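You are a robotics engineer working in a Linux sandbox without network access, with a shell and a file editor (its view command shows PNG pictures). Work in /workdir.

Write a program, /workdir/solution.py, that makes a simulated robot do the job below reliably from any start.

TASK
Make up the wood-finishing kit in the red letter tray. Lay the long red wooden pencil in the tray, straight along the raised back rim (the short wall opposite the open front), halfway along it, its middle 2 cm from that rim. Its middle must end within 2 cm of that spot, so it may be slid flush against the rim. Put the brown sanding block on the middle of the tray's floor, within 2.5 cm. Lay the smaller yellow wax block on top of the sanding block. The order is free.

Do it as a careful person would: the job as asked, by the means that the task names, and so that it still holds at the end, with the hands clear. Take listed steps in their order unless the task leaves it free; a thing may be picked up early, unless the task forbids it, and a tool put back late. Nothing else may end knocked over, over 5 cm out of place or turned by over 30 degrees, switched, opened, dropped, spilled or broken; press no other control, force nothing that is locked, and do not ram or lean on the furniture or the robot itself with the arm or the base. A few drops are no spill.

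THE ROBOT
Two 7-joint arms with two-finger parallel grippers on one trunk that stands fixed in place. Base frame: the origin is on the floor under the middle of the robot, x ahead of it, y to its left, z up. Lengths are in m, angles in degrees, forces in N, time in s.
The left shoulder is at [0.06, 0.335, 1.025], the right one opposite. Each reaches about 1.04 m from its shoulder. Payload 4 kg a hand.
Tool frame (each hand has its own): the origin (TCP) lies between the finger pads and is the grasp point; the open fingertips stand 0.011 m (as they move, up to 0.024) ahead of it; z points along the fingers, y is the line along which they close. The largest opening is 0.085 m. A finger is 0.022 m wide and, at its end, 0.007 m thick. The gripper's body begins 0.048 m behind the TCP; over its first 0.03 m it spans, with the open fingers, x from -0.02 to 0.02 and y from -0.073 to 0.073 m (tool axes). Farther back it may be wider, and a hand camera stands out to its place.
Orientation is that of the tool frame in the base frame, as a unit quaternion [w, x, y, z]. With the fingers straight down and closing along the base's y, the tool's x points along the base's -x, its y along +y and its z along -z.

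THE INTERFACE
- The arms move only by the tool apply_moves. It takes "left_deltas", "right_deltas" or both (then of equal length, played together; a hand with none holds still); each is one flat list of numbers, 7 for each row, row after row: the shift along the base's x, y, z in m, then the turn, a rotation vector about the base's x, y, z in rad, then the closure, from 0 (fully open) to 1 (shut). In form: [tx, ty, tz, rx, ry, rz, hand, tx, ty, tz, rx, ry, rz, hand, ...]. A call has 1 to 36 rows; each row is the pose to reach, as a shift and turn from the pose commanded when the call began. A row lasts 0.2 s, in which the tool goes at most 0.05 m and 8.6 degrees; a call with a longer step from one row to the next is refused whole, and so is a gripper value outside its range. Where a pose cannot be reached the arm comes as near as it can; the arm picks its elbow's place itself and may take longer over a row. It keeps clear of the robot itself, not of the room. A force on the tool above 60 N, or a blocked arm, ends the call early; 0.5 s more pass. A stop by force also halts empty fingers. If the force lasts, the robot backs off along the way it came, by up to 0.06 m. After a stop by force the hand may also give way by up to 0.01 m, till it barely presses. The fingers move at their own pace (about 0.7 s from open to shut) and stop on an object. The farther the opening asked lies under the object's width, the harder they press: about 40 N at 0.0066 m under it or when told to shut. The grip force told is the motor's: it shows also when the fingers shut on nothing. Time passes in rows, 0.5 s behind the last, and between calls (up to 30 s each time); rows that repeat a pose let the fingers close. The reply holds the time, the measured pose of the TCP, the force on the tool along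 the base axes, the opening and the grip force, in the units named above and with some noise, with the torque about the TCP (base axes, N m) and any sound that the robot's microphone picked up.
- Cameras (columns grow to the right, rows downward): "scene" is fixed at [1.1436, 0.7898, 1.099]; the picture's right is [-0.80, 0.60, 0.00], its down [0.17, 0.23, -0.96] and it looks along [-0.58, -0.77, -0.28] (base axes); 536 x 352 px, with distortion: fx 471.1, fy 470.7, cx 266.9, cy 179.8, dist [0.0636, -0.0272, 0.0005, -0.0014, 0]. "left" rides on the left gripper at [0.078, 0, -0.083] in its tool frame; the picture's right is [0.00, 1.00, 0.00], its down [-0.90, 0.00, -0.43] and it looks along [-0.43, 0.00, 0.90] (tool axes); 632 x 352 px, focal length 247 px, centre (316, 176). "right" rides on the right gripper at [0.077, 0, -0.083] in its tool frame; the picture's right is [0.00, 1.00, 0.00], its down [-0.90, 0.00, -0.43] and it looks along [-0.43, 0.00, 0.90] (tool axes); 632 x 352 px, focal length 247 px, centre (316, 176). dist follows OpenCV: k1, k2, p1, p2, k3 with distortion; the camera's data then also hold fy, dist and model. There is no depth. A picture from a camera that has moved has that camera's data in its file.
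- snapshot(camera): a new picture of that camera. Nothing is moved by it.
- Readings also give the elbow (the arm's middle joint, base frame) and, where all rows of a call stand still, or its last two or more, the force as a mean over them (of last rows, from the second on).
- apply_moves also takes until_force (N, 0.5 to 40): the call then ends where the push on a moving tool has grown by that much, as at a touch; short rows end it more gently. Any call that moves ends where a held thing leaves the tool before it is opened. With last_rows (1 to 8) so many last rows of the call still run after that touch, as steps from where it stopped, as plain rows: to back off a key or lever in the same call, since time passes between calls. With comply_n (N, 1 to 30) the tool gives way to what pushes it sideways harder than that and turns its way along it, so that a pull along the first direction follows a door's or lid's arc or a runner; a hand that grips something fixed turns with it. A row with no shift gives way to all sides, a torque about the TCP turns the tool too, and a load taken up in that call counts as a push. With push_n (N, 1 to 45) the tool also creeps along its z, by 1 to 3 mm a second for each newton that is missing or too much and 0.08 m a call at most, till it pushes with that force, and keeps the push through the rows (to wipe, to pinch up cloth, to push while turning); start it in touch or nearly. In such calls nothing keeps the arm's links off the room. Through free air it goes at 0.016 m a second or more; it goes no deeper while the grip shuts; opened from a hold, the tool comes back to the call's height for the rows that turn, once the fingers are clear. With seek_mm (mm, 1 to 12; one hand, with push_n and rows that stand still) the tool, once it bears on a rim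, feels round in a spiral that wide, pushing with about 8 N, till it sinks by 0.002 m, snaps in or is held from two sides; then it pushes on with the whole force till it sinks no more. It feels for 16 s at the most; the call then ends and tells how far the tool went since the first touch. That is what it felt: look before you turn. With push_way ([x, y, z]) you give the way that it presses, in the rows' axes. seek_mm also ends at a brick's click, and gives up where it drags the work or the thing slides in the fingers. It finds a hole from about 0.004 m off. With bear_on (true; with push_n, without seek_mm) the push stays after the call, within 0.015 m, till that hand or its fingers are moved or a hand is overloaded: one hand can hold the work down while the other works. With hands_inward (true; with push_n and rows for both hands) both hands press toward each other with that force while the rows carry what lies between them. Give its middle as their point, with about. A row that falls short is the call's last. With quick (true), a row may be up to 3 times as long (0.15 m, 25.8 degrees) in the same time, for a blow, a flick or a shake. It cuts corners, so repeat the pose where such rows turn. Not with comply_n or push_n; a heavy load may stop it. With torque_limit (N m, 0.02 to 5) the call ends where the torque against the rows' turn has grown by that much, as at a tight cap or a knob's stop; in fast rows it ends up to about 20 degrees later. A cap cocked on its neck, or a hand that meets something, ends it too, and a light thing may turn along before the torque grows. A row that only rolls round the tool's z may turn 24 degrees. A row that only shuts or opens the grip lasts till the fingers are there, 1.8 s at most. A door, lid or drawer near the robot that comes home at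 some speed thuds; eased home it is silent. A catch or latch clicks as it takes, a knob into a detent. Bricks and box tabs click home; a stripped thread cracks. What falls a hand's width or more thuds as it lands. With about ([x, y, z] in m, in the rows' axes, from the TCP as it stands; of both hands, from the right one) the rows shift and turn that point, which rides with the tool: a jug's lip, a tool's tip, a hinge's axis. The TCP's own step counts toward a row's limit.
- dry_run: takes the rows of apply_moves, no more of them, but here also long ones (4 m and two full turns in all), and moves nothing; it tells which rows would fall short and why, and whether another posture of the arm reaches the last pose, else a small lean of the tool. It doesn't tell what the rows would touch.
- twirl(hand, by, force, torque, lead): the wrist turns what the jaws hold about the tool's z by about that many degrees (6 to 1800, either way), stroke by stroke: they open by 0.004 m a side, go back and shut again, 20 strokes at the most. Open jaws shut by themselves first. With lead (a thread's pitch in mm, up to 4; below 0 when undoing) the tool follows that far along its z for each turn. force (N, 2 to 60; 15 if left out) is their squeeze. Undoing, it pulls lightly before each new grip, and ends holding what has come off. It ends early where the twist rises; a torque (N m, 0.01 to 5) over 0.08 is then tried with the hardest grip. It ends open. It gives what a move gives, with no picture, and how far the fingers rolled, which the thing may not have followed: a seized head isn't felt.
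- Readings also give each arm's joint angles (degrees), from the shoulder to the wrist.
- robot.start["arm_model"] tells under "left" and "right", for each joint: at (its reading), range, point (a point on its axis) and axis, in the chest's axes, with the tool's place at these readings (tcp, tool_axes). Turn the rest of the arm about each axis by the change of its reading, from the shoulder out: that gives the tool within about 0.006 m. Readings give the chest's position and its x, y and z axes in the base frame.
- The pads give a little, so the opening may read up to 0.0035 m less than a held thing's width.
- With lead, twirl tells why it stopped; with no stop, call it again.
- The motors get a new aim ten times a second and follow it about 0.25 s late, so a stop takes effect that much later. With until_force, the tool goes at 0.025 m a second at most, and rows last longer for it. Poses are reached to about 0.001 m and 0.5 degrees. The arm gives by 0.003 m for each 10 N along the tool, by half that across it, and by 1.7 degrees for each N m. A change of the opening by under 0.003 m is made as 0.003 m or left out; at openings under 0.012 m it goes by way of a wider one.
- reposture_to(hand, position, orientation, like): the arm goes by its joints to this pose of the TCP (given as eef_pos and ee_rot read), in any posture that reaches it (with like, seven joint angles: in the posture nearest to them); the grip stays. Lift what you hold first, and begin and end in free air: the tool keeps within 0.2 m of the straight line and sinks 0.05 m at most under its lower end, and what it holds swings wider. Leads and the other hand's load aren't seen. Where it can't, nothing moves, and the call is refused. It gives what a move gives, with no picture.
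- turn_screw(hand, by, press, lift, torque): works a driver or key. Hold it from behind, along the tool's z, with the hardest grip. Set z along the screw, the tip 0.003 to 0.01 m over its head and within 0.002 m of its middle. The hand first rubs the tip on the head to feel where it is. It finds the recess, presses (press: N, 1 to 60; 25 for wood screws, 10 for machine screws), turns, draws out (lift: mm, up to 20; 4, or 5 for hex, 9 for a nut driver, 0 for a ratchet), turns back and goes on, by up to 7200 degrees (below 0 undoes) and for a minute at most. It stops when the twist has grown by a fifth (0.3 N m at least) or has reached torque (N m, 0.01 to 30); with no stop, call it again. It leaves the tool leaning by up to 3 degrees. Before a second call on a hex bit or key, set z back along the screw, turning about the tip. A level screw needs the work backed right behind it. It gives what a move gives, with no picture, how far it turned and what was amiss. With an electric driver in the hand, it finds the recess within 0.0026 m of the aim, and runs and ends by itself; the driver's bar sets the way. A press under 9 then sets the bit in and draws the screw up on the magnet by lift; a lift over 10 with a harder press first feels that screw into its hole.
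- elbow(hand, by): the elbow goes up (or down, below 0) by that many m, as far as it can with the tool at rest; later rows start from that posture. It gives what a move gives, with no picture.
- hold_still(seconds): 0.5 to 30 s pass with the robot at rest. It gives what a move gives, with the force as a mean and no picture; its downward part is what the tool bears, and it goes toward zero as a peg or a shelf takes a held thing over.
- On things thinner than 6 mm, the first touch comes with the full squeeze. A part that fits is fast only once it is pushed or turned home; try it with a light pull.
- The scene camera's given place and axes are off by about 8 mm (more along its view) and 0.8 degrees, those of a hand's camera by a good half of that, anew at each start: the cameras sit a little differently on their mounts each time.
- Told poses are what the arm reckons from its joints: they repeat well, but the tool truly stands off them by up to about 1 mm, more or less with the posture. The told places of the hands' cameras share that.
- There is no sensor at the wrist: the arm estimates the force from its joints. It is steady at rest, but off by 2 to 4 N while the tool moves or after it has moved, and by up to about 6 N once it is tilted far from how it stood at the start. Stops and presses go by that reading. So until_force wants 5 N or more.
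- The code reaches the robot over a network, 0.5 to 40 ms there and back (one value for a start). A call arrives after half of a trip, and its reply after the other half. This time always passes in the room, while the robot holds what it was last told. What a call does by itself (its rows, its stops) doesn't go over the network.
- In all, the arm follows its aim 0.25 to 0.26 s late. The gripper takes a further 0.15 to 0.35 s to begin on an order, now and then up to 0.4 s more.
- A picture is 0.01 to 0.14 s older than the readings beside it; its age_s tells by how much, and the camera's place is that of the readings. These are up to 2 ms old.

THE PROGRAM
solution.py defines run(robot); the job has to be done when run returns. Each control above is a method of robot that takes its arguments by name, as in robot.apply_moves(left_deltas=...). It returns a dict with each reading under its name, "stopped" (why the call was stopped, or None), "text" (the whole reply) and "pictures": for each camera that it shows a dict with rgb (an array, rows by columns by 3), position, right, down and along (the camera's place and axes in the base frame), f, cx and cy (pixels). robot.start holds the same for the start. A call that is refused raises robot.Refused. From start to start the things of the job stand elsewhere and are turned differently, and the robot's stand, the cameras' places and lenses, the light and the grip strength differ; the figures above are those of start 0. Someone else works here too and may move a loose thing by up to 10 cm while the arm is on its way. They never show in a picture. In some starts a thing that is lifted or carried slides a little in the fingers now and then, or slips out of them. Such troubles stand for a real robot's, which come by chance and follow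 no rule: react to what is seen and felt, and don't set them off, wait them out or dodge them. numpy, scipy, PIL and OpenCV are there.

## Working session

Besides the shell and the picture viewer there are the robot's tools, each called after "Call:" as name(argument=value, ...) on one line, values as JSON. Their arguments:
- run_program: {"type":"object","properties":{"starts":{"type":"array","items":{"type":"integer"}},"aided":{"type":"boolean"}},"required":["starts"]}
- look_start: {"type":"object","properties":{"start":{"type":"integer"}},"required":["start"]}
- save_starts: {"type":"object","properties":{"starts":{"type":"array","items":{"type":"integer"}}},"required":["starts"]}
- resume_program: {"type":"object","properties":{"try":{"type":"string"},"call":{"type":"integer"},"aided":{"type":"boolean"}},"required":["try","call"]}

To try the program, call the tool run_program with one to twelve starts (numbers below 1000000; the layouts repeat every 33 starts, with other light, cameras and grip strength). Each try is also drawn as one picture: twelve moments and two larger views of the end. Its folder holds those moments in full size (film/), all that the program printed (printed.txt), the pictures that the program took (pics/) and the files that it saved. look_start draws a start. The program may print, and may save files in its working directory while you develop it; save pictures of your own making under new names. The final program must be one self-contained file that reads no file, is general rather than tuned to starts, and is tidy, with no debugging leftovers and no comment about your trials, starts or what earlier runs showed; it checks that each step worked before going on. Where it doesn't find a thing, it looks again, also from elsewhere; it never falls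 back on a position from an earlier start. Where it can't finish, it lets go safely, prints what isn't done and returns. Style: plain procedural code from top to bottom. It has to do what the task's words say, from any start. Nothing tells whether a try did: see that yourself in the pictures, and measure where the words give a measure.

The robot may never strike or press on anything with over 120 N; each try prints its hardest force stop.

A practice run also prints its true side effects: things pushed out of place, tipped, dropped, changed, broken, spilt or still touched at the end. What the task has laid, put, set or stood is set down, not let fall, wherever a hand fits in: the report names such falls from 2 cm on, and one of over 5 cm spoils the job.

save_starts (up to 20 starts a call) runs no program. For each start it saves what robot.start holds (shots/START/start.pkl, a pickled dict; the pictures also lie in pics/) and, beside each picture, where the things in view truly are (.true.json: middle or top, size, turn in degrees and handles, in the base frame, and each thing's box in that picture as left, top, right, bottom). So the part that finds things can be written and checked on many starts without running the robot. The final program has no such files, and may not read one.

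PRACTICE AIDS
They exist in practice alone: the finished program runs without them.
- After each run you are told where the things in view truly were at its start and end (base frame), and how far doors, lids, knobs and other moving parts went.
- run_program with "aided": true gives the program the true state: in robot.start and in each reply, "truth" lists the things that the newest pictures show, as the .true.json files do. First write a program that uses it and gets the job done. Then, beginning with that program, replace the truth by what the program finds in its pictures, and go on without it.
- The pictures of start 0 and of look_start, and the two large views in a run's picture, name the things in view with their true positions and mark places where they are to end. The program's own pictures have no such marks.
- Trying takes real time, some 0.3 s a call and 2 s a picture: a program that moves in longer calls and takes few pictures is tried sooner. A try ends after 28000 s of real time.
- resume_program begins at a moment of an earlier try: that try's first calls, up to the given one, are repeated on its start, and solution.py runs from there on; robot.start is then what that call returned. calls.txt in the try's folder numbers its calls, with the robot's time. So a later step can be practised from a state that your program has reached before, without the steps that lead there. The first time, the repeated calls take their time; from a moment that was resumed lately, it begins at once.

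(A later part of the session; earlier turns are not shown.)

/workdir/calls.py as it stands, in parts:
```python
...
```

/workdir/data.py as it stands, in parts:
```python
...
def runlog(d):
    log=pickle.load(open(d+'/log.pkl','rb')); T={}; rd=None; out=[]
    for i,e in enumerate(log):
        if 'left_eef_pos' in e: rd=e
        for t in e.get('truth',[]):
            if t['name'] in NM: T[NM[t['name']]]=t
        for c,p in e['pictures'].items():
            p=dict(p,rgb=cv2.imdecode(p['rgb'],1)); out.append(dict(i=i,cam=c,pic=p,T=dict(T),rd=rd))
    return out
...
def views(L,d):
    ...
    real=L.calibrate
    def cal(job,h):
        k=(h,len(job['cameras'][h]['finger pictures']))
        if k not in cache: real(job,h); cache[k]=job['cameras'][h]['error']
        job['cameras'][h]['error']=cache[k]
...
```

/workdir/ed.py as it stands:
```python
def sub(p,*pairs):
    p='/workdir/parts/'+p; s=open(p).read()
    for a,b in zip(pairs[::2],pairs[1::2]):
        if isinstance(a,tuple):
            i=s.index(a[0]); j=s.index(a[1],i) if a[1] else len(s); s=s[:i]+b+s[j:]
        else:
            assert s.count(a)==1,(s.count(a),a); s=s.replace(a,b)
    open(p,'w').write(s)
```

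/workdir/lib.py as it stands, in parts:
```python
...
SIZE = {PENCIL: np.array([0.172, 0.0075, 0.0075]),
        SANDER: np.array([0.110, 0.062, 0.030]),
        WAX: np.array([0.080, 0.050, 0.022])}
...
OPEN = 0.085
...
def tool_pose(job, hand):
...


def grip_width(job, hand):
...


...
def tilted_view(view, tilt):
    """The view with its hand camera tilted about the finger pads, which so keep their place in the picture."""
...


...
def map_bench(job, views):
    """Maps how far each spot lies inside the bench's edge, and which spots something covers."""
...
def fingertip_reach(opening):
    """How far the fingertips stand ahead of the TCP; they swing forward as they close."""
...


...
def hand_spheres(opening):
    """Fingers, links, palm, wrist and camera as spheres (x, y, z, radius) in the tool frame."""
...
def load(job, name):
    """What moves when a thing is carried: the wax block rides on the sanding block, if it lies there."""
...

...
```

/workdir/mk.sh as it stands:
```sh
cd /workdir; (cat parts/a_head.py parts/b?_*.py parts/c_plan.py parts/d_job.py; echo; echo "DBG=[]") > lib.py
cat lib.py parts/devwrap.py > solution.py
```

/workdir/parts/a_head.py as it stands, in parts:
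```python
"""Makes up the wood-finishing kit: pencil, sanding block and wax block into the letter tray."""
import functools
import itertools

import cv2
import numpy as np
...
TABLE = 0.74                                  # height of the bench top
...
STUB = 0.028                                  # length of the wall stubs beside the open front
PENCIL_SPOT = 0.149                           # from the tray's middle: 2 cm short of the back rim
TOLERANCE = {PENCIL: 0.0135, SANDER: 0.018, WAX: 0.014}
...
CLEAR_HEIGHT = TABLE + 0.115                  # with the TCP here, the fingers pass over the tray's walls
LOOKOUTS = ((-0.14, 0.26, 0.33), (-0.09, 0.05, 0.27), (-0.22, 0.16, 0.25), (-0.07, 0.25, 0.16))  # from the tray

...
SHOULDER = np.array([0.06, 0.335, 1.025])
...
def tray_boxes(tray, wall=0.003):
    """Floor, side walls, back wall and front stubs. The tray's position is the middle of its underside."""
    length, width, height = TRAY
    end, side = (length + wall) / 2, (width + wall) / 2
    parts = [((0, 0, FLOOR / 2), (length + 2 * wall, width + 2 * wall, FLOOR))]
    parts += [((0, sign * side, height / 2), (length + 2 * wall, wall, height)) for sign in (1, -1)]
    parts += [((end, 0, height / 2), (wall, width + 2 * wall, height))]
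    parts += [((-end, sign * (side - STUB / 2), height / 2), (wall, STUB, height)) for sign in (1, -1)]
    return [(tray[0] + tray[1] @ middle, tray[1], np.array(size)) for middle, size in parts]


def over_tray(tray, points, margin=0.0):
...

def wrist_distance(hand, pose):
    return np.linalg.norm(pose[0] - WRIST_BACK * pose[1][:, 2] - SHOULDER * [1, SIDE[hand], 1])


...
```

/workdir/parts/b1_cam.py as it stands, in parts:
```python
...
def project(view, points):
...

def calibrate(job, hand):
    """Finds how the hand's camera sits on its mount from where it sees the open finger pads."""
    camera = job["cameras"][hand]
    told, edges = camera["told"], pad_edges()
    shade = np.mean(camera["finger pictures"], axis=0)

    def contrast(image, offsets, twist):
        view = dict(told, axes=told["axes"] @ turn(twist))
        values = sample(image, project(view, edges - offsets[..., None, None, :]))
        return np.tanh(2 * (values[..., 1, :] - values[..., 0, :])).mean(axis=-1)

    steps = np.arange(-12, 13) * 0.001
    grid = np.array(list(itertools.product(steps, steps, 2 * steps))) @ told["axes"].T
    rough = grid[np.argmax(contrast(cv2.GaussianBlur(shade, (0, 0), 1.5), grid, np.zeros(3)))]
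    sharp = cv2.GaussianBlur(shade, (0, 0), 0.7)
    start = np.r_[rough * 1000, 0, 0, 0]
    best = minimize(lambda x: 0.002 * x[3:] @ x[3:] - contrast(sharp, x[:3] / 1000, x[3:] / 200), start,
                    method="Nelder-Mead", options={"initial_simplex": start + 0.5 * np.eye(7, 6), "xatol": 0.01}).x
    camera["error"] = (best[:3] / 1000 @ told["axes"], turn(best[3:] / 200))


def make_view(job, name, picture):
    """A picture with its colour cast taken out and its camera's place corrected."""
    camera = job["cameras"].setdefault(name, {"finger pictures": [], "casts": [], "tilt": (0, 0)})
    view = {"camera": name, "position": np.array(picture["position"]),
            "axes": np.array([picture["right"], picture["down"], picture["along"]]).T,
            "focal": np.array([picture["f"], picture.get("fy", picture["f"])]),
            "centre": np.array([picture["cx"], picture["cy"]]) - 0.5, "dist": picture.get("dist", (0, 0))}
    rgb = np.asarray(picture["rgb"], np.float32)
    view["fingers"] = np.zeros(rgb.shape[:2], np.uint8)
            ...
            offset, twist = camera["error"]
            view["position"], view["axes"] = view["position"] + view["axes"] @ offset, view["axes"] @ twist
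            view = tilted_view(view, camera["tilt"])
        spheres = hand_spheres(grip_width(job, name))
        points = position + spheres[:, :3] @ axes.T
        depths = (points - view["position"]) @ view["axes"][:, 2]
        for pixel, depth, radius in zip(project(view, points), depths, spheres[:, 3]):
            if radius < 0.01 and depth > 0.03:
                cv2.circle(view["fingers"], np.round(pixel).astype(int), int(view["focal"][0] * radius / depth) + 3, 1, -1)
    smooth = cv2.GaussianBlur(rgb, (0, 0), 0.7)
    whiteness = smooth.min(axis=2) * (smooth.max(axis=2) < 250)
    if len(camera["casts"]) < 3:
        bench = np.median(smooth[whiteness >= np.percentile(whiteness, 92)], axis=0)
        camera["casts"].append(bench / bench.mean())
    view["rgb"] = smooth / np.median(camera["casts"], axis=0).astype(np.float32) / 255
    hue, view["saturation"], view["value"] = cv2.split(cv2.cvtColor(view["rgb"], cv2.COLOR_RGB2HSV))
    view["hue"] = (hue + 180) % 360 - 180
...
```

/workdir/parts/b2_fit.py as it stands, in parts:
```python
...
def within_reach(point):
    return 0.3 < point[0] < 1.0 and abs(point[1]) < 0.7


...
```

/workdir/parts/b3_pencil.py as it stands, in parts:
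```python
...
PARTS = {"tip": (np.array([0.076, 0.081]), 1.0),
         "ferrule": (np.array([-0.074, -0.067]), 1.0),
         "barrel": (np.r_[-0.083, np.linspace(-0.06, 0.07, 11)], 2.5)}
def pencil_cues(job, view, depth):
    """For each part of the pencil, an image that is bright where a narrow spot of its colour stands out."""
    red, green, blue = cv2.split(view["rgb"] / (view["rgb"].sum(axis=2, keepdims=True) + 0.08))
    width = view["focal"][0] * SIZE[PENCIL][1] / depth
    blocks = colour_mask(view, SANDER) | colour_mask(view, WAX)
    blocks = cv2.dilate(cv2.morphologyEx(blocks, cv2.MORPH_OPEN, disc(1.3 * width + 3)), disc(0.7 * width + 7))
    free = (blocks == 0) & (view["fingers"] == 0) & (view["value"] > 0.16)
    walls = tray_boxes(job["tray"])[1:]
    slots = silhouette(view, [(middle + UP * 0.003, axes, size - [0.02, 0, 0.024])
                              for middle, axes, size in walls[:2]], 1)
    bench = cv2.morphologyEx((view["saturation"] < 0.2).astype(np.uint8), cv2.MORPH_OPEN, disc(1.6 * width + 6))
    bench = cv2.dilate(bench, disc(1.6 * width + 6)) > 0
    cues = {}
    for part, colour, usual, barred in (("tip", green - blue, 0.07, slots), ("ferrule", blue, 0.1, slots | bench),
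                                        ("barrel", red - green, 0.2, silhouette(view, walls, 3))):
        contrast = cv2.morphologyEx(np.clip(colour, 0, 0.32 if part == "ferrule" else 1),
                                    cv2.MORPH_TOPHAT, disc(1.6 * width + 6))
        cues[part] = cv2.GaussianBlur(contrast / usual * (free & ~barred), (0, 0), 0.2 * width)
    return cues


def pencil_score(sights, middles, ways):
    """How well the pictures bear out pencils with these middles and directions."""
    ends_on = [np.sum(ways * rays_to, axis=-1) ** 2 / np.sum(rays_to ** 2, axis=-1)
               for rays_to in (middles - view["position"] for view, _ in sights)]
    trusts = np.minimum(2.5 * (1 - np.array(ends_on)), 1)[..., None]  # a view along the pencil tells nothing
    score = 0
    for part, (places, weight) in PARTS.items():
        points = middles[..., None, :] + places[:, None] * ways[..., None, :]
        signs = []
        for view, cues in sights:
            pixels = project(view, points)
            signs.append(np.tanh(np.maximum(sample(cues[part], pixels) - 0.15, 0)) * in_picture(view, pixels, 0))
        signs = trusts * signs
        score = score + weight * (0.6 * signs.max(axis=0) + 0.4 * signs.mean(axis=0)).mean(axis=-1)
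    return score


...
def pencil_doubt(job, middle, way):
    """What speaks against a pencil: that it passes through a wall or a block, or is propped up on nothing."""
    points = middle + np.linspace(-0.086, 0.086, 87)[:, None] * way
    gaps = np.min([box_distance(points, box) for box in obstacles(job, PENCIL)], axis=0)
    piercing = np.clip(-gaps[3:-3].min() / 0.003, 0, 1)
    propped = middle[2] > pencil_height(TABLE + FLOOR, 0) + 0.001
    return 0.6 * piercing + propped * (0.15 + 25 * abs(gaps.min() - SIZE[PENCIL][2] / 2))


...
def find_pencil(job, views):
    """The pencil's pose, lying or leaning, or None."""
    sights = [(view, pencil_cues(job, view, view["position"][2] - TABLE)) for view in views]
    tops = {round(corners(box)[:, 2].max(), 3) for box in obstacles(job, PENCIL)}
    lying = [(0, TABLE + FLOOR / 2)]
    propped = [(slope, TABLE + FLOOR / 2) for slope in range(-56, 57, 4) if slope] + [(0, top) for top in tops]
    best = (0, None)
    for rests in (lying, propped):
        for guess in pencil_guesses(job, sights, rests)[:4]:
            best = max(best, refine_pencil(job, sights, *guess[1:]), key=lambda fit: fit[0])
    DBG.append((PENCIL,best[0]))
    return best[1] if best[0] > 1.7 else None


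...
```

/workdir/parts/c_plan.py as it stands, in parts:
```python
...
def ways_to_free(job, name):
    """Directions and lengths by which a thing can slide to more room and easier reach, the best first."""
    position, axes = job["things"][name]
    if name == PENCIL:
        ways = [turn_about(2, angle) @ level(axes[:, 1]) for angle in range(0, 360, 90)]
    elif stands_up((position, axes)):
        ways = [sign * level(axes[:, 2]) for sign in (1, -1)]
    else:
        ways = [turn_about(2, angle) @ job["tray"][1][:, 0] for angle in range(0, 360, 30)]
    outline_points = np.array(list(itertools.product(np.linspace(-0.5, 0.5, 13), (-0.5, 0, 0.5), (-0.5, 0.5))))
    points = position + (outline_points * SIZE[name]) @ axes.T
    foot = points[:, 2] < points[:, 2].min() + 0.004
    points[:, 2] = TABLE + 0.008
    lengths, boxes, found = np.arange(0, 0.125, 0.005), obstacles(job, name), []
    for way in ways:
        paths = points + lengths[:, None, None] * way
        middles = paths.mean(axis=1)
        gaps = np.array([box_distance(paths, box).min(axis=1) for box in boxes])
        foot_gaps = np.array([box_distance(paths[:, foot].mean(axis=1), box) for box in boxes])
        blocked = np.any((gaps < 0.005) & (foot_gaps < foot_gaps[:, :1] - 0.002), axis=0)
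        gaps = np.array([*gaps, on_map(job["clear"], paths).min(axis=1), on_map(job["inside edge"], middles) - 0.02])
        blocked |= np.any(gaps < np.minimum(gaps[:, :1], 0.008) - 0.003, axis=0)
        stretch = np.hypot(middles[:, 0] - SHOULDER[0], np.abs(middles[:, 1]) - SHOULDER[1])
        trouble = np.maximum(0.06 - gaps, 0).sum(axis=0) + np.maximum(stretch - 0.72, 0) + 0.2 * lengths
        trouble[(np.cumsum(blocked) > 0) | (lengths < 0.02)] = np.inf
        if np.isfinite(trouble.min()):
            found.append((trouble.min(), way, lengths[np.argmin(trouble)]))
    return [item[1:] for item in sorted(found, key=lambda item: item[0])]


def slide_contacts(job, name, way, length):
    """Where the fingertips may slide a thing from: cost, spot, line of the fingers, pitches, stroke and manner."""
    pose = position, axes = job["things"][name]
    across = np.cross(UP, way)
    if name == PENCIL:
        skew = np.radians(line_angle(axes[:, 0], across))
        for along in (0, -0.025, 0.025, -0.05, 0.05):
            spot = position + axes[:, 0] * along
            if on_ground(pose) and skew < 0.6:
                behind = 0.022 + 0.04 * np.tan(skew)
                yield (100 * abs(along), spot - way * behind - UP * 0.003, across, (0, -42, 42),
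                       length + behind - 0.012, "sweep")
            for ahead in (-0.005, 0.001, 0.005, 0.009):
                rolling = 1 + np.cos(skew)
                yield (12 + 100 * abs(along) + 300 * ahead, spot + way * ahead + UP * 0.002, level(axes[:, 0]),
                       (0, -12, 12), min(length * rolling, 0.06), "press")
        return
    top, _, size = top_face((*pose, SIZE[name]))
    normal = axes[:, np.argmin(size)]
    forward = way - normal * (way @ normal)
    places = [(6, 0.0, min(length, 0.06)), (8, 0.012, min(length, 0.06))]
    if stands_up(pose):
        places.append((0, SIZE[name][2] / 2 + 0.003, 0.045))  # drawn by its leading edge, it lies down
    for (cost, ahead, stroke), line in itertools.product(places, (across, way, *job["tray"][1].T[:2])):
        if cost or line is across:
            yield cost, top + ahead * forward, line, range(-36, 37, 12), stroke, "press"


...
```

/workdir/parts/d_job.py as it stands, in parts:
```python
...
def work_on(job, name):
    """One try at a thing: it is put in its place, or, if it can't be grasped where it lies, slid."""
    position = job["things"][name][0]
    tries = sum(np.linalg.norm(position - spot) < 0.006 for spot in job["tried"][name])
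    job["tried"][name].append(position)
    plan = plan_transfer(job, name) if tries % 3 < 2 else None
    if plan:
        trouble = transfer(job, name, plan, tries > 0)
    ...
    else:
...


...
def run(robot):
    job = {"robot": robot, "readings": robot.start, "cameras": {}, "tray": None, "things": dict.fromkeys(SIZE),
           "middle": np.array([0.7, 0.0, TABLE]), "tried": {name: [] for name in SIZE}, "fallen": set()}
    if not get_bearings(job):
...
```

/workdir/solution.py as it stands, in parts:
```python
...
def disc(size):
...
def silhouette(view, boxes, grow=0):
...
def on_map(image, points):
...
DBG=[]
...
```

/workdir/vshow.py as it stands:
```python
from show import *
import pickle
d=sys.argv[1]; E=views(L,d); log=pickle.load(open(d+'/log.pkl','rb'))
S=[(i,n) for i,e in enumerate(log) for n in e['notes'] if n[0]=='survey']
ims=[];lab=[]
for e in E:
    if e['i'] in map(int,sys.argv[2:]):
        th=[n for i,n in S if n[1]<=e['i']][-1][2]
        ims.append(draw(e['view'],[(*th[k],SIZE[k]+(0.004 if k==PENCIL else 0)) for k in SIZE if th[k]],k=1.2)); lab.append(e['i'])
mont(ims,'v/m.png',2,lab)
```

View /workdir/v/m.png

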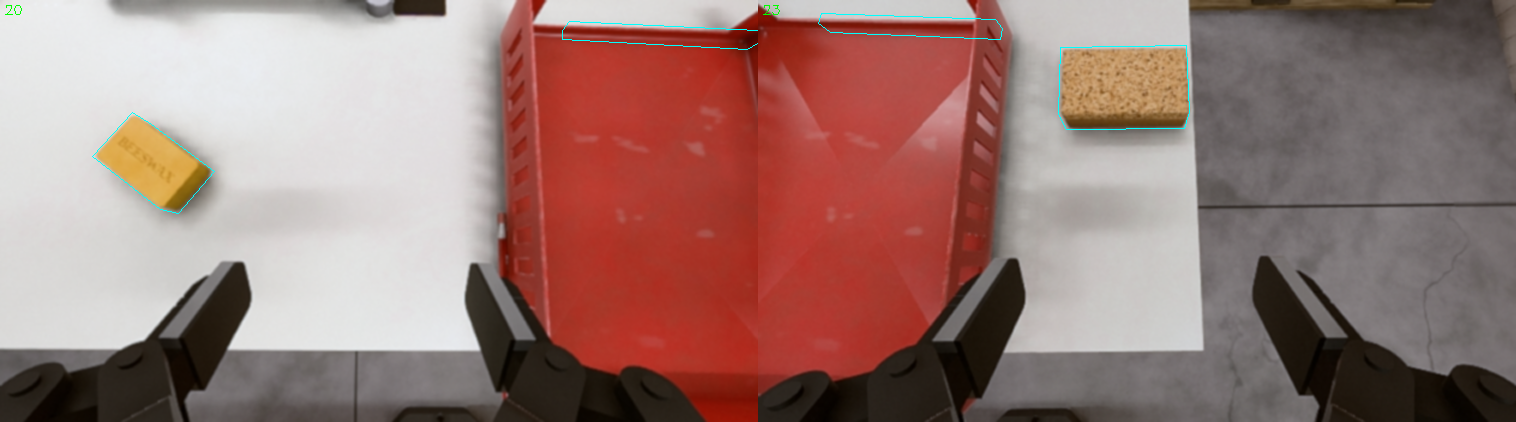

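```bash
cd /workdir && python - <<'E'
from ed import sub
sub('a_head.py','(-0.07, 0.25, 0.16))','(-0.08, 0.15, 0.15))',
'PENCIL_SPOT =','LIP = 0.009                                   # height of the lip between them\nPENCIL_SPOT =',
'''"""Floor, side walls, back wall and front stubs.''','''"""Floor, side walls, back wall, front stubs and lip.''',
'''    return [(tray[0] + tray[1] @ middle''','''    parts += [((-end, 0, LIP / 2), (wall, width, LIP))]
    return [(tray[0] + tray[1] @ middle''')
sub('b3_pencil.py',
('    cues = {}\n','    return cues'),
'''    tray = silhouette(view, tray_boxes(job["tray"]))
    beside_tray = cv2.morphologyEx((red - green) * ~tray, cv2.MORPH_OPEN, disc(0.3 * width + 3))
    cues = dict.fromkeys(PARTS, 0)
    for part, colour, usual, barred in (("tip", green - blue, 0.07, slots),
                                        ("ferrule", np.minimum(blue, 0.32), 0.1, slots | bench),
                                        ("barrel", red - green, 0.2, silhouette(view, walls, max(3, 0.6 * width))),
                                        ("barrel", beside_tray - 0.15, 0.1, tray)):
        contrast = cv2.morphologyEx(np.maximum(colour, 0), cv2.MORPH_TOPHAT, disc(1.6 * width + 6))
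        cues[part] = np.maximum(cues[part], cv2.GaussianBlur(contrast / usual * (free & ~barred), (0, 0), 0.2 * width))
''')
E
sh mk.sh; echo "MOST_TRIES=5" >> solution.py;  OMP_NUM_THREADS=1 timeout 570 python phantom.py runs/015_start{59,64,65,77,89} runs/014_start5[0-3] runs/010_start46 runs/017_start77
```

```text
015_start59 4 | 2.71 [0.75, 0.96, 1.0] [146  -3   9] | 1.52 [0.35, 0.6, 0.71] [110 136  27]
015_start59 2 | 2.66 [0.77, 0.96, 0.93] [146  -2   8] | 0.85 [0.45, 0.55, 0.0] [-204 -113   70]
015_start64 4 | 2.81 [0.81, 0.93, 1.07] [149   3   8] | 1.12 [0.49, 0.54, 0.24] [ 73 135  38]
015_start64 2 | 2.71 [0.78, 0.93, 1.0] [147   7   9] | 0.73 [0.0, 0.43, 0.29] [-66 -10   8]
015_start65 4 | 2.87 [0.81, 0.96, 1.1] [147  -2   8] | 1.39 [0.34, 0.54, 0.67] [111 137  27]
015_start65 2 | 2.70 [0.8, 0.96, 0.94] [146  -3   8] | 0.71 [0.45, 0.4, 0.0] [-198 -111   70]
015_start89 4 | 3.02 [0.8, 0.91, 1.31] [150  -3   8] | 1.64 [0.53, 0.55, 0.56] [111 141   4]
015_start89 2 | 2.84 [0.71, 0.91, 1.22] [150  -2   8] | 0.77 [0.0, 0.5, 0.28] [-63 -12   8]
014_start50 4 | 2.96 [0.79, 0.94, 1.23] [148  -2   8] | 1.47 [0.68, 0.5, 0.44] [ 65 126  70]
014_start50 2 | 2.82 [0.76, 0.92, 1.15] [149   3   8] | 0.69 [0.0, 0.37, 0.32] [-62  -9   8]
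014_start51 4 | 2.75 [0.78, 0.93, 1.03] [150  -4   8] | 1.59 [0.45, 0.56, 0.57] [109 142   4]
014_start51 2 | 2.47 [0.82, 0.96, 0.69] [147  -4   8] | 0.72 [0.0, 0.49, 0.23] [-68 -10   8]
014_start52 4 | 2.80 [0.77, 0.97, 1.06] [150  -3   8] | 0.97 [0.0, 0.54, 0.43] [202 141   4]
014_start52 2 | 2.85 [0.83, 0.97, 1.04] [149  -2   8] | 1.16 [0.56, 0.6, 0.0] [105 154   4]
014_start53 4 | 2.64 [0.82, 0.94, 0.88] [148   3   8] | 1.33 [0.64, 0.49, 0.35] [ 50 126  70]
014_start53 2 | 2.74 [0.77, 0.94, 1.03] [148   5   8] | 0.74 [0.0, 0.42, 0.32] [-64  -9   8]
010_start46 4 | 2.69 [0.82, 0.91, 0.96] [147   2   8] | 1.56 [0.44, 0.59, 0.69] [106 138  27]
010_start46 2 | 2.67 [0.81, 0.94, 0.92] [147   1   8] | 1.71 [0.0, 0.0, 1.71] [300 755   4]
```

Call:
resume_program(try="015_start77", call=19, aided=true)

```text
start 77: the program ran to its end; ended at 439 s after 148 calls; force stops 0; side effects: pencil was let fall 5 cm into its place; picture: runs/018_start77/film.png
truly, at the start (base frame, m): pencil middle [0.633, 0.236, 0.744], turned -90.0 degrees; offcut tray top [0.735, -0.059, 0.744], turned 88.0 degrees; sanding block middle [0.829, -0.299, 0.755], turned -90.0 degrees; beeswax block middle [0.762, 0.385, 0.751], turned -126.0 degrees; letter tray middle [0.735, -0.059, 0.772], turned 88.0 degrees
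truly, at the end (base frame, m): pencil middle [0.634, 0.077, 0.744], turned 179.0 degrees; offcut tray top [0.735, -0.059, 0.744], turned 88.0 degrees; sanding block middle [0.733, -0.058, 0.759], turned 178.0 degrees; beeswax block middle [0.732, -0.057, 0.785], turned 178.0 degrees; letter tray middle [0.735, -0.059, 0.772], turned 88.0 degrees
truly, parts that move: amber laser shield slides from 0 (shut) to 165 (open) mm: 165 at the start, 165 to 165 on the way, 165 at the end
Not in place: pencil
```

```bash
cd /workdir; python tr.py runs/018_start77 | cut -c1-200 | head -40; python vshow.py runs/018_start77 14 20
```

```text
runs/018_start77
  18 plan None
  18 slide [0.001 0.065] None
  18 pencil: can't be grasped where it lies; could not slide it
  32 plan None
  32 slide [0.002 0.065] None
  32 pencil: can't be grasped where it lies; could not slide it
  46 slide [0.001 0.065] None
  46 pencil: can't be grasped where it lies; could not slide it
  66 plan None
  66 slide [0.001 0.065] ('l', 'press', 12)
  72 pencil: can't be grasped where it lies; slid it
  81 survey(73)  P@[-101  136    4] y179 t9 !p err[-12  15  61] a20 t45 m1.8
  81 plan l s0 p20 o-60 r0 t-5 w32 c17.0
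  85 pencil: it no longer lies where it was seen
  94 plan r s180 p12 o0 r-12 t4 w85 c7.0
  104 sanding block: set down
  113 survey(105)  S@[-2  1 19] y178 t0
  117 wax block: it no longer lies where it was seen
  126 survey(118)  W@[ 80 394  11] y-122 t0
  136 wax block: set down
  139 survey(137)  W@[-3  2 45] y178 t0
  139 Not in place: pencil
  => FAIL P 139 89 S 2 W 1
```

View /workdir/v/m.png

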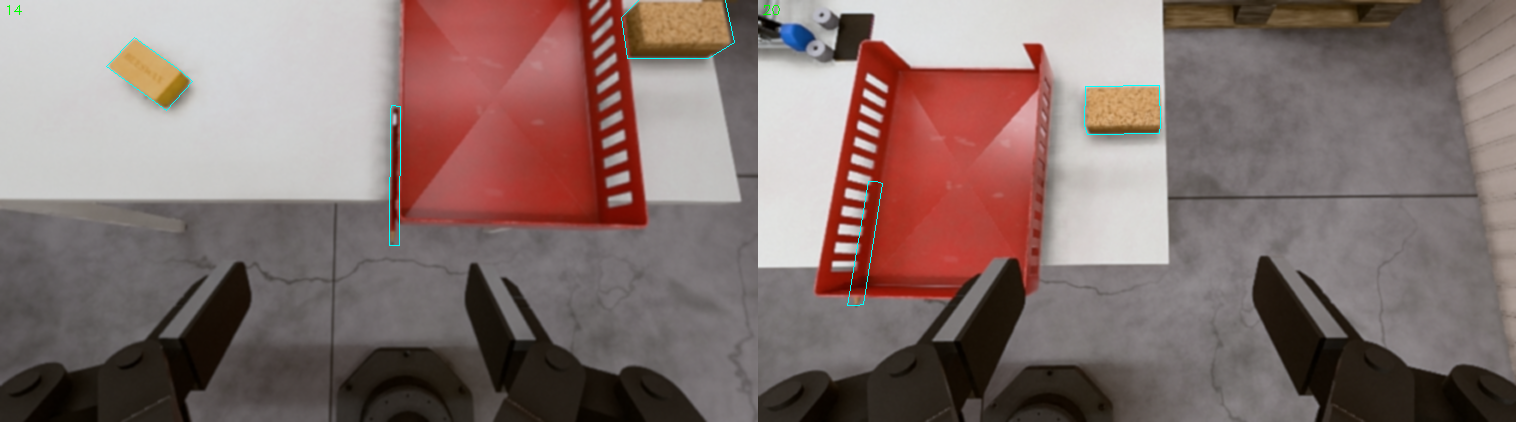

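```bash
cd /workdir && python - <<'E'
from ed import sub
sub('b2_fit.py','    return 0.3 < point[0] < 1.0 and abs(point[1]) < 0.7','    return point[0] > 0.3 and abs(point[1]) < 0.7 and stretch_to(point) < 0.96')
sub('a_head.py','def wrist_distance','''def stretch_to(points):
    """Level distance from the nearer shoulder."""
    return np.hypot(points[..., 0] - SHOULDER[0], np.abs(points[..., 1]) - SHOULDER[1])


def wrist_distance''')
sub('c_plan.py',('        stretch = np.hypot','        trouble[(np.cumsum'),
'''        trouble = np.maximum(0.06 - gaps, 0).sum(axis=0) + np.maximum(stretch_to(middles) - 0.72, 0) + 0.2 * lengths
''','(-0.005, 0.001, 0.005, 0.009)','np.arange(-0.005, 0.012, 0.002)')
sub('b3_pencil.py',
'that it passes through a wall or a block, or is propped up on nothing."""','that it passes through a wall or a block, or rests on nothing."""',
'''    return 0.6 * piercing + propped''','''    foot = points[np.argmin(points[:, 2])] if propped else middle
    on_bench = over_tray(job["tray"], foot) or on_map(job["inside edge"], foot)[0] > -0.01 and within_reach(middle)
    return 0.6 * piercing + (not on_bench) + propped''',
'best[0] > 1.7 else','best[0] > (2.0 if len(views) <= 4 else 1.7) else')
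E
sh mk.sh; echo "MOST_TRIES=8" >> solution.py
```

```text
(no output)
```

Call:
resume_program(try="015_start77", call=19, aided=true)

```text
start 77: the program ran to its end; ended at 686 s after 232 calls; force stops 0; side effects: pencil was let fall 5 cm into its place; picture: runs/019_start77/film.png
truly, at the start (base frame, m): pencil middle [0.633, 0.236, 0.744], turned -90.0 degrees; offcut tray top [0.735, -0.059, 0.744], turned 88.0 degrees; sanding block middle [0.829, -0.299, 0.755], turned -90.0 degrees; beeswax block middle [0.762, 0.385, 0.751], turned -126.0 degrees; letter tray middle [0.735, -0.059, 0.772], turned 88.0 degrees
truly, at the end (base frame, m): pencil middle [0.664, 0.08, 0.744], turned 179.0 degrees; offcut tray top [0.735, -0.059, 0.744], turned 88.0 degrees; sanding block middle [0.733, -0.058, 0.759], turned 178.0 degrees; beeswax block middle [0.732, -0.058, 0.785], turned 179.0 degrees; letter tray middle [0.735, -0.059, 0.772], turned 88.0 degrees
truly, parts that move: amber laser shield slides from 0 (shut) to 165 (open) mm: 165 at the start, 165 to 165 on the way, 165 at the end
Not in place: pencil
```

```bash
cd /workdir; python tr.py runs/019_start77 | cut -c1-200 | head -50
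```

```text
runs/019_start77
  18 plan None
  18 slide [0.001 0.065] ('l', 'press', 12)
  24 pencil: can't be grasped where it lies; slid it
  33 survey(25)  P@[-100  135    4] y179 t9 !p err[ 2 14 60] a14 t44 m2.0
  33 plan l s180 p20 o-60 r-12 t-5 w32 c26.2
  37 pencil: it no longer lies where it was seen
  52 plan None
  52 slide [0.001 0.065] ('l', 'press', 12)
  58 pencil: can't be grasped where it lies; slid it
  73 survey(59)  P@[-101  138    4] y179 t51
  73 plan None
  73 slide [0.001 0.06 ] ('l', 'press', 12)
  73 slide [ 0.085 -0.001] None
  79 pencil: can't be grasped where it lies; slid it
  94 survey(80)  P@[-101  141    3] y179 t111
  94 plan None
  94 slide [0.001 0.055] ('l', 'press', 12)
  94 slide [ 0.09  -0.001] None
  100 pencil: can't be grasped where it lies; slid it
  115 survey(101)  P@[-101  145    3] y179 t171
  115 plan None
  115 slide [0.001 0.055] ('l', 'press', 12)
  115 slide [ 0.085 -0.001] ('l', 'press', 12)
  121 pencil: can't be grasped where it lies; slid it
  136 survey(122)  P@[-72 135   4] y179 t171
  136 plan None
  136 slide [0.002 0.06 ] ('l', 'press', 12)
  142 pencil: can't be grasped where it lies; slid it
  157 plan None
  157 slide [0.002 0.06 ] ('l', 'press', 12)
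  157 slide [ 0.055 -0.001] None
  163 pencil: can't be grasped where it lies; slid it
  178 survey(164)  P@[-71 139   4] y179 t129
  178 plan r s180 p12 o0 r-12 t4 w85 c7.0
  188 sanding block: set down
  191 survey(189)  S@[-2  1 19] y178 t0
  195 wax block: it no longer lies where it was seen
  210 survey(196)  W@[ 80 394  11] y-122 t0
  220 wax block: set down
  223 survey(221)  W@[-3  1 45] y179 t0
  223 Not in place: pencil
  => FAIL P 155 89 S 2 W 1
```

```bash
cd /workdir && python - <<'E'
import pickle,numpy as np
from lib import *
for d in ('019_start77','015_start60','014_start55'):
  log=pickle.load(open(f'runs/{d}/log.pkl','rb')); P=None
  for i,e in enumerate(log):
    for t in e.get('truth',[]):
        if t['name']=='pencil':
            if P is None or np.linalg.norm(P-t['centre'])>0.001: print('   pencil',t['centre'],t['yaw'])
            P=np.array(t['centre'])
    if 'push_n' in e['kw'] and i<170:
        h='left' if 'left_deltas' in e['kw'] else 'right'
        for k in (i-1,i):
            p,R=tool_pose({'readings':log[k]},h); tip=p+R[:,2]*fingertip_reach(0.02)
            print(d,k,np.round((tip-[P[0],P[1],.74])*1000,1),np.round(R[:,2],2),log[k][h+'_wrist_force'])
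E
```

```text
   pencil [0.634, 0.073, 0.744] 179.0
   pencil [0.634, 0.072, 0.743] 179.0
   pencil [0.635, 0.076, 0.744] 179.0
019_start77 21 [-2.   8.6  3.5] [-0.   -0.21 -0.98] [0.3, -0.1, 1.7]
019_start77 22 [-0.8 65.9  1. ] [-0.   -0.21 -0.98] [0.6, -4.4, 6.1]
   pencil [0.634, 0.079, 0.744] 179.0
019_start77 55 [0.7 9.5 3.5] [-0.01 -0.21 -0.98] [1.0, 1.7, 0.8]
019_start77 56 [ 2.  64.5  1. ] [-0.   -0.22 -0.98] [0.0, -3.9, 5.4]
   pencil [0.634, 0.079, 0.743] 179.0
   pencil [0.634, 0.082, 0.743] 179.0
019_start77 76 [-0.1  9.4  3.6] [-0.01 -0.21 -0.98] [1.4, 0.7, 1.4]
019_start77 77 [ 1.1 65.8  1. ] [-0.   -0.21 -0.98] [1.0, -3.4, 5.8]
   pencil [0.634, 0.086, 0.743] 179.0
019_start77 97 [-0.8  6.2  3.8] [-0.   -0.21 -0.98] [0.2, 0.5, 1.0]
019_start77 98 [ 0.6 62.2  1. ] [ 0.   -0.22 -0.98] [-0.7, -4.5, 6.3]
   pencil [0.663, 0.077, 0.744] 179.0
019_start77 118 [-35.   10.6   5.5] [ 0.   -0.2  -0.98] [0.8, 1.6, 1.7]
019_start77 119 [24.5  9.5  3.6] [-0.01 -0.21 -0.98] [-1.5, 1.2, 5.9]
   pencil [0.663, 0.076, 0.744] 179.0
   pencil [0.663, 0.076, 0.743] 179.0
019_start77 139 [ 2.1 11.8  3.6] [-0.01 -0.21 -0.98] [-0.7, -0.5, 2.4]
019_start77 140 [ 4.9 69.2  1. ] [-0.   -0.22 -0.98] [0.5, -4.7, 5.7]
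   pencil [0.664, 0.08, 0.744] 179.0
019_start77 160 [0.4 7.3 3.6] [-0.01 -0.21 -0.98] [-1.1, 1.2, 2.6]
019_start77 161 [ 2.3 65.   0.9] [-0.   -0.22 -0.98] [-0.2, -4.4, 7.3]
   pencil [0.657, 0.208, 0.744] -90.0
   pencil [0.656, 0.208, 0.744] -92.0
   pencil [0.657, 0.2, 0.744] -88.0
   pencil [0.656, 0.2, 0.744] -87.0
   pencil [0.668, -0.07, 0.812] -90.0
   pencil [0.678, -0.068, 0.748] -93.0
   pencil [0.676, -0.068, 0.748] -93.0
   pencil [0.859, -0.069, 0.748] -87.0
   pencil [0.86, -0.069, 0.748] -87.0
   pencil [0.906, -0.065, 0.748] -90.0
   pencil [0.909, -0.065, 0.748] -90.0
   pencil [0.648, 0.335, 0.744] -90.0
   pencil [0.65, 0.335, 0.744] -92.0
   pencil [0.659, 0.146, 0.827] -92.0
   pencil [0.661, 0.171, 0.779] -92.0
   pencil [0.662, 0.171, 0.779] -93.0
   pencil [0.814, -0.018, 0.771] -90.0
   pencil [0.823, -0.019, 0.748] -91.0
   pencil [0.841, -0.019, 0.748] -92.0
   pencil [0.911, -0.019, 0.748] -90.0
014_start55 109 [-231.7  -45.7   65.3] [ 0.15 -0.15 -0.98] [-1.4, 2.0, -0.2]
014_start55 110 [-262.8  -12.6   49.4] [ 0.15 -0.15 -0.98] [-1.1, 0.5, -0.8]
```

```bash
cd /workdir && python - <<'E'
from ed import sub
sub('c_plan.py','12 + 100 * abs(along) + 300 * ahead','20 + 100 * abs(along) + 1500 * ahead','(0, -12, 12), min(length','(0, -8, 8, -16, 16), min(length')
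sub('d_job.py','np.linalg.norm(position - spot) < 0.006','np.linalg.norm(position - spot) < 0.003')
E
sh mk.sh; echo "MOST_TRIES=8" >> solution.py
```

```text
(no output)
```

Call:
resume_program(try="015_start77", call=19, aided=true)

```text
start 77: the program ran to its end; ended at 594 s after 207 calls; force stops 0; side effects: none; picture: runs/020_start77/film.png
truly, at the start (base frame, m): pencil middle [0.633, 0.236, 0.744], turned -90.0 degrees; offcut tray top [0.735, -0.059, 0.744], turned 88.0 degrees; sanding block middle [0.829, -0.299, 0.755], turned -90.0 degrees; beeswax block middle [0.762, 0.385, 0.751], turned -126.0 degrees; letter tray middle [0.735, -0.059, 0.772], turned 88.0 degrees
truly, at the end (base frame, m): pencil middle [0.586, -0.055, 0.748], turned 88.0 degrees; offcut tray top [0.735, -0.059, 0.744], turned 88.0 degrees; sanding block middle [0.733, -0.057, 0.759], turned 179.0 degrees; beeswax block middle [0.731, -0.056, 0.785], turned 179.0 degrees; letter tray middle [0.735, -0.059, 0.772], turned 88.0 degrees
truly, parts that move: amber laser shield slides from 0 (shut) to 165 (open) mm: 165 at the start, 165 to 165 on the way, 165 at the end
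The kit is made up.
```

```bash
cd /workdir; python tr.py runs/020_start77 | cut -c1-200 | head -50; python calls.py runs/014_start53 70 83 | cut -c1-170;  python calls.py runs/015_start65 7 12 | cut -c1-170
```

```text
runs/020_start77
  18 plan None
  18 slide [0.001 0.065] ('l', 'press', 16)
  24 pencil: can't be grasped where it lies; slid it
  39 survey(25)  P@[-101  136    4] y179 t9
  39 plan None
  39 slide [0.001 0.06 ] ('l', 'press', 16)
  45 pencil: can't be grasped where it lies; slid it
  60 survey(46)  P@[-101  143    3] y179 t111
  60 plan None
  60 slide [0.    0.055] ('l', 'press', 16)
  66 pencil: can't be grasped where it lies; slid it
  75 survey(67)  P@[-100  150    3] y179 t129
  75 plan None
  75 slide [0.001 0.045] ('l', 'press', 16)
  81 pencil: can't be grasped where it lies; slid it
  90 survey(82)  P@[-99 165   3] y179 t111
  90 plan l s0 p15 o-30 r-12 t0 w20 c25.8
  100 pencil: the fingers didn't close on it
  109 survey(101)  P@[-99 173   3] y-177 t129
  109 plan l s0 p15 o-30 r-8 t0 w20 c20.5
  122 pencil: set down
  126 survey(123)  P@[-149    4    8] y88 t144
  126 plan r s180 p12 o0 r-12 t4 w85 c6.9
  135 sanding block: set down
  138 survey(136)  S@[-3  2 19] y179 t0
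  142 wax block: it no longer lies where it was seen
  151 survey(143)  W@[ 80 394  11] y-122 t0
  159 wax block: it slipped out of the fingers
  168 survey(160)  W@[ 50 258  11] y-142 t0
  176 wax block: it slipped out of the fingers
  195 wax block: set down
  198 survey(196)  W@[-4  3 45] y179 t0
  198 The kit is made up.
  => OK P 1 0 S 3 W 2
70 snaps  P[857 -19 748] y-91 t94 T[711 -20 744] y-90 tNone S[ 586 -309  755] y-90 t0 W[647 183 751] y-9 t0{'spin': 180.0, 'pitch': 6.0, 'offset': 0.0, 'roll': 0.0, 'tip 
71 apply r n18 d[  16  -32 -215] p[ 584 -310  855] w85.0 f[0 2 1] 
72 apply r n11 d[  0  -1 -51] p[ 584 -310  804] w85.0 f[0 1 1] 
73 snaps 
74 apply r n11 d[  1   0 -41] p[ 585 -311  763] w85.0 f[-1  0  1] 
75 apply r n3 d[0 0 0] p[ 585 -311  764] w62.0 f[-1  0  1] 
76 apply r n10 d[ 69 163  81] p[ 654 -147  844] w62.0 f[-1  0 -1]  S[ 656 -146  830] y-141 t1
77 apply r n2 d[0 0 0] p[ 654 -147  844] w74.1 f[-1  0  0]  S[ 656 -147  820] y-139 t0
78 apply r n3 d[0 0 0] p[ 654 -147  845] w62.4 f[-1  0  0]  S[ 656 -146  820] y-140 t0
79 apply r n10 d[ -69 -163    0] p[ 586 -310  844] w62.4 f[0 2 1]  S[ 586 -309  820] y-89 t2
80 apply r n36 d[  0   0 -71] p[ 586 -310  780] w62.4 f[0 1 2] stopped in row 36 S[ 587 -309  755] y-89 t0
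81 apply r n3 d[0 0 1] p[ 585 -310  780] w85.0 f[0 0 0]  S[ 586 -309  755] y-89 t0
82 apply r n7 d[ 0 -3 75] p[ 585 -314  856] w85.0 f[-2  1 -2] 
7 apply l n18 d[  60  182 -215] p[631 420 855] w31.6 f[0 1 0]  P[632 388 744] y-90 t0 T[710 -20 744] y-90 tNone S[ 715 -227  755] y-90 t0 W[561 378 751] y-119 t0
8 apply l n14 d[  0   0 -69] p[632 421 786] w32.1 f[-1  0  2]  W[577 421 751] y-120 t0
9 snaps 
10 apply l n5 d[  2   0 -18] p[633 421 786] w32.1 f[-1  0  2] stopped in row 3  W[578 421 751] y-121 t0
11 apply l n6 d[ 0  3 69] p[633 424 856] w31.6 f[0 0 0] 
```

```bash
cd /workdir && cat > q.py <<'E'
import lib as L, pickle,sys
from lib import *
from data import *
from multiprocessing import Pool
def one(d):
    E=views(L,d); job={'tray':None,'things':dict.fromkeys(SIZE)}
    V=[e['view'] for e in E[4:6]]; P=E[5]['P']
    job['tray']=P['tray']; map_bench(job,V)
    log=pickle.load(open(d+'/log.pkl','rb')); m={k:9 for k in SIZE}
    for e in E:
        for k in SIZE:
            if k in e['P']: m[k]=min(m[k],on_map(job['inside edge'],e['P'][k][0])[0])
    return int(d.split('start')[1])%33,[int(on_map(job['inside edge'],P[k][0])[0]*1000) for k in SIZE],[int(v*1000) for v in m.values()]
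for r in sorted(Pool(2).map(one,sys.argv[1:])): print(*r)
E
OMP_NUM_THREADS=1 python q.py runs/008* runs/009* runs/010_start4[25-9] runs/014* runs/015*
```

```text
1 [59, 88, 230] [59, 85, 202]
2 [87, 26, 171] [87, 26, 171]
3 [68, 90, 187] [68, 63, 187]
4 [148, 55, 77] [140, 55, 77]
5 [197, 55, 89] [171, 55, 89]
6 [66, 28, 242] [63, 28, 242]
7 [108, 73, 246] [108, 73, 208]
8 [178, 130, 99] [178, 130, 99]
9 [111, 146, 210] [98, 146, 167]
10 [173, 111, 242] [173, 111, 210]
11 [32, 65, 161] [-17, 65, 131]
11 [32, 65, 161] [31, 65, 161]
12 [72, 68, 239] [72, 68, 210]
13 [151, 27, 59] [151, 27, 59]
14 [80, 112, 214] [80, 99, 210]
15 [115, 50, 212] [115, 50, 210]
16 [103, 51, 129] [95, 51, 129]
17 [187, 50, 138] [174, 50, 138]
18 [86, 25, 171] [86, 25, 171]
19 [74, 75, 241] [74, 75, 210]
20 [175, 55, 146] [172, 55, 146]
21 [187, 82, 55] [184, 82, 55]
22 [97, 90, 256] [97, 90, 215]
23 [156, 55, 219] [156, 55, 209]
23 [156, 60, 219] [150, 60, 214]
24 [155, 65, 226] [155, 60, 210]
25 [119, 103, 185] [119, 65, 185]
26 [122, 148, 78] [122, 148, 78]
27 [106, 62, 195] [106, 62, 184]
28 [95, 121, 254] [92, 121, 211]
29 [115, 31, 191] [110, 31, 190]
30 [140, 85, 218] [140, 85, 213]
31 [60, 117, 153] [60, 117, 153]
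32 [131, 137, 60] [131, 121, 60]
```

```bash
cd /workdir && python - <<'E'
from ed import sub
sub('a_head.py',
'''"""Makes up the wood-finishing kit: pencil, sanding block and wax block into the letter tray."""''',
'''"""Makes up the wood-finishing kit: pencil, sanding block and wax block into the letter tray.

The hands' cameras look over the bench, one thing is put in its place, and they look again, till all three lie
right. A thing that can't be grasped where it lies is first slid free with the fingertips.
"""''',
('LOOKOUTS = ','\n\nSIDE ='),
'''AHEAD = np.array([0.7, 0.0, TABLE])           # where the search for the tray begins
LOOKOUTS = ((-0.14, 0.26, 0.33),              # where the left hand looks from, counted from the tray's middle;
            (-0.09, 0.05, 0.27),              # the right hand's places mirror these
            (-0.22, 0.16, 0.25),
            (-0.08, 0.15, 0.15))''')
sub('d_job.py','"middle": np.array([0.7, 0.0, TABLE])','"middle": AHEAD')
sub('b1_cam.py',
'''                cv2.circle(view["fingers"], np.round(pixel).astype(int), int(view["focal"][0] * radius / depth) + 3, 1, -1)''',
'''                size = int(view["focal"][0] * radius / depth) + 3
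                cv2.circle(view["fingers"], np.round(pixel).astype(int), size, 1, -1)''')
sub('b3_pencil.py',
('    ends_on = ','    score = 0'),
'''    sightlines = np.array([middles - view["position"] for view, _ in sights])
    end_on = np.sum(sightlines * ways, axis=-1) ** 2 / np.sum(sightlines ** 2, axis=-1)
    trusts = np.minimum(2.5 * (1 - end_on), 1)[..., None]  # a view along the pencil tells nothing
''')
E
cat > final.py <<'E'
import glob,re
files=['parts/a_head.py',*sorted(glob.glob('parts/b?_*.py')),'parts/c_plan.py','parts/d_job.py']
s='\n\n\n'.join(re.sub(r'^ *DBG\.append.*\n','',open(f).read(),flags=re.M).strip('\n') for f in files)+'\n'
s=re.sub(r'\n{4,}','\n\n\n',s); open('solution.py','w').write(s)
print(len(s.splitlines()),'lines; long:',[i+1 for i,l in enumerate(s.splitlines()) if len(l)>120])
for n in re.findall(r'^(?:def )?([A-Za-z_]+)(?:\(| = )',s,flags=re.M):
    if len(re.findall(r'\b'+n+r'\b',s))<2: print('unused',n)
E
sh mk.sh; python final.py; python -m pyflakes solution.py 2>&1 | head; grep -n '"scene"\|"dist"\|name in SIDE' solution.py
```

```text
1328 lines; long: []
unused run
python3.13: No module named pyflakes
216:    return flat * (1 + view["dist"][0] * square + view["dist"][1] * square ** 2) * view["focal"] + view["centre"]
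222:    flat = flat / (1 + view["dist"][0] * square + view["dist"][1] * square ** 2)
284:            "centre": np.array([picture["cx"], picture["cy"]]) - 0.5, "dist": picture.get("dist", (0, 0))}
287:    if name in SIDE:
```

```bash
cd /workdir && python - <<'E'
import pickle,glob
n=0
for f in glob.glob('shots/*/start.pkl'):
    s=pickle.load(open(f,'rb')); n+=any('dist' in s['pictures'][h] for h in ('left','right'))
print(n,'of',len(glob.glob('shots/*/start.pkl')))
from ed import sub
sub('b1_cam.py',('def make_view',None),'''def finger_mask(job, hand, view):
    """The pixels that the hand's own fingers cover."""
    position, axes = tool_pose(job, hand)
    spheres = hand_spheres(grip_width(job, hand))
    points = position + spheres[:, :3] @ axes.T
    depths = (points - view["position"]) @ view["axes"][:, 2]
    mask = np.zeros(view["hue"].shape, np.uint8)
    for pixel, depth, radius in zip(project(view, points), depths, spheres[:, 3]):
        if radius < 0.01 and depth > 0.03:
            cv2.circle(mask, np.round(pixel).astype(int), int(view["focal"][0] * radius / depth) + 3, 1, -1)
    return mask


def true_colours(camera, rgb):
    """A picture with the colour cast taken out that its camera shows on the white bench."""
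    smooth = cv2.GaussianBlur(rgb, (0, 0), 0.7)
    if len(camera["casts"]) < 3:
        whiteness = smooth.min(axis=2) * (smooth.max(axis=2) < 250)
        bench = np.median(smooth[whiteness >= np.percentile(whiteness, 92)], axis=0)
        camera["casts"].append(bench / bench.mean())
    return smooth / np.median(camera["casts"], axis=0).astype(np.float32) / 255


def make_view(job, hand, picture):
    """A hand's picture with its colours and its camera's place set right."""
    camera = job["cameras"].setdefault(hand, {"finger pictures": [], "casts": [], "tilt": (0, 0)})
    view = {"camera": hand, "position": np.array(picture["position"]),
            "axes": np.array([picture["right"], picture["down"], picture["along"]]).T,
            "focal": np.array([picture["f"], picture.get("fy", picture["f"])]),
            "centre": np.array([picture["cx"], picture["cy"]]) - 0.5, "dist": picture.get("dist", (0, 0))}
    rgb = np.asarray(picture["rgb"], np.float32)
    if len(camera["finger pictures"]) < 2 and grip_width(job, hand) > OPEN - 0.0007:
        position, axes = tool_pose(job, hand)
        camera["finger pictures"].append(np.log(rgb.max(axis=2) + 10))
        camera["told"] = dict(view, position=(view["position"] - position) @ axes, axes=axes.T @ view["axes"])
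        calibrate(camera)
    if "error" in camera:
        offset, twist = camera["error"]
        view["position"], view["axes"] = view["position"] + view["axes"] @ offset, view["axes"] @ twist
        view = tilted_view(view, camera["tilt"])
    view["rgb"] = true_colours(camera, rgb)
    hue, view["saturation"], view["value"] = cv2.split(cv2.cvtColor(view["rgb"], cv2.COLOR_RGB2HSV))
    view["hue"] = (hue + 180) % 360 - 180
    view["fingers"] = finger_mask(job, hand, view)
    return view


def look(job, hand):
    return make_view(job, hand, job["robot"].snapshot(camera=hand)["pictures"][hand])
''',
'def calibrate(job, hand):','def calibrate(camera):',"Finds how the hand's camera","Finds how a hand's camera",'''    camera = job["cameras"][hand]
    told,''','    told,')
s=open('data.py').read()
s=s.replace("    def cal(job,h):\n","    def cal(cam):\n        h=[k for k,v in job['cameras'].items() if v is cam][0]\n").replace("real(job,h);","real(cam);"); open('data.py','w').write(s)
E
sh mk.sh; python final.py; OMP_NUM_THREADS=1 python rtest.py runs/015_start62:6 | cut -c1-250
```

```text
0 of 80
1337 lines; long: []
unused run
multiprocessing.pool.RemoteTraceback: 
"""
Traceback (most recent call last):
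  File "/workdir/rtest.py", line 7, in one
    E=views(L,d); log=pickle.load(open(d+'/log.pkl','rb'))
  File "/workdir/data.py", line 40, in views
    job['readings']=e['rd']; e['view']=L.make_view(job,e['cam'],e['pic']); e['P']={n:tpose(L,t) for n,t in e['T'].items()}
                                       ~~~~~~~~~~~^^^^^^^^^^^^^^^^^^^^^^^
  File "/workdir/lib.py", line 308, in make_view
    if len(camera["finger pictures"]) < 2 and grip_width(job, hand) > OPEN - 0.0007:
                                              ~~~~~~~~~~^^^^^^^^^^^
  File "/workdir/lib.py", line 126, in grip_width
    return job["readings"][hand + "_grip_width"]
           ~~~~~~~~~~~~~~~^^^^^^^^^^^^^^^^^^^^^^
KeyError: 'scene_grip_width'
"""

The above exception was the direct cause of the following exception:

Traceback (most recent call last):
  File "/workdir/rtest.py", line 27, in <module>
    for out,n,M in Pool(2).imap(one,sys.argv[1:]):
                   ~~~~~~~~~~~~^^^^^^^^^^^^^^^^^^
KeyError: 'scene_grip_width'
```

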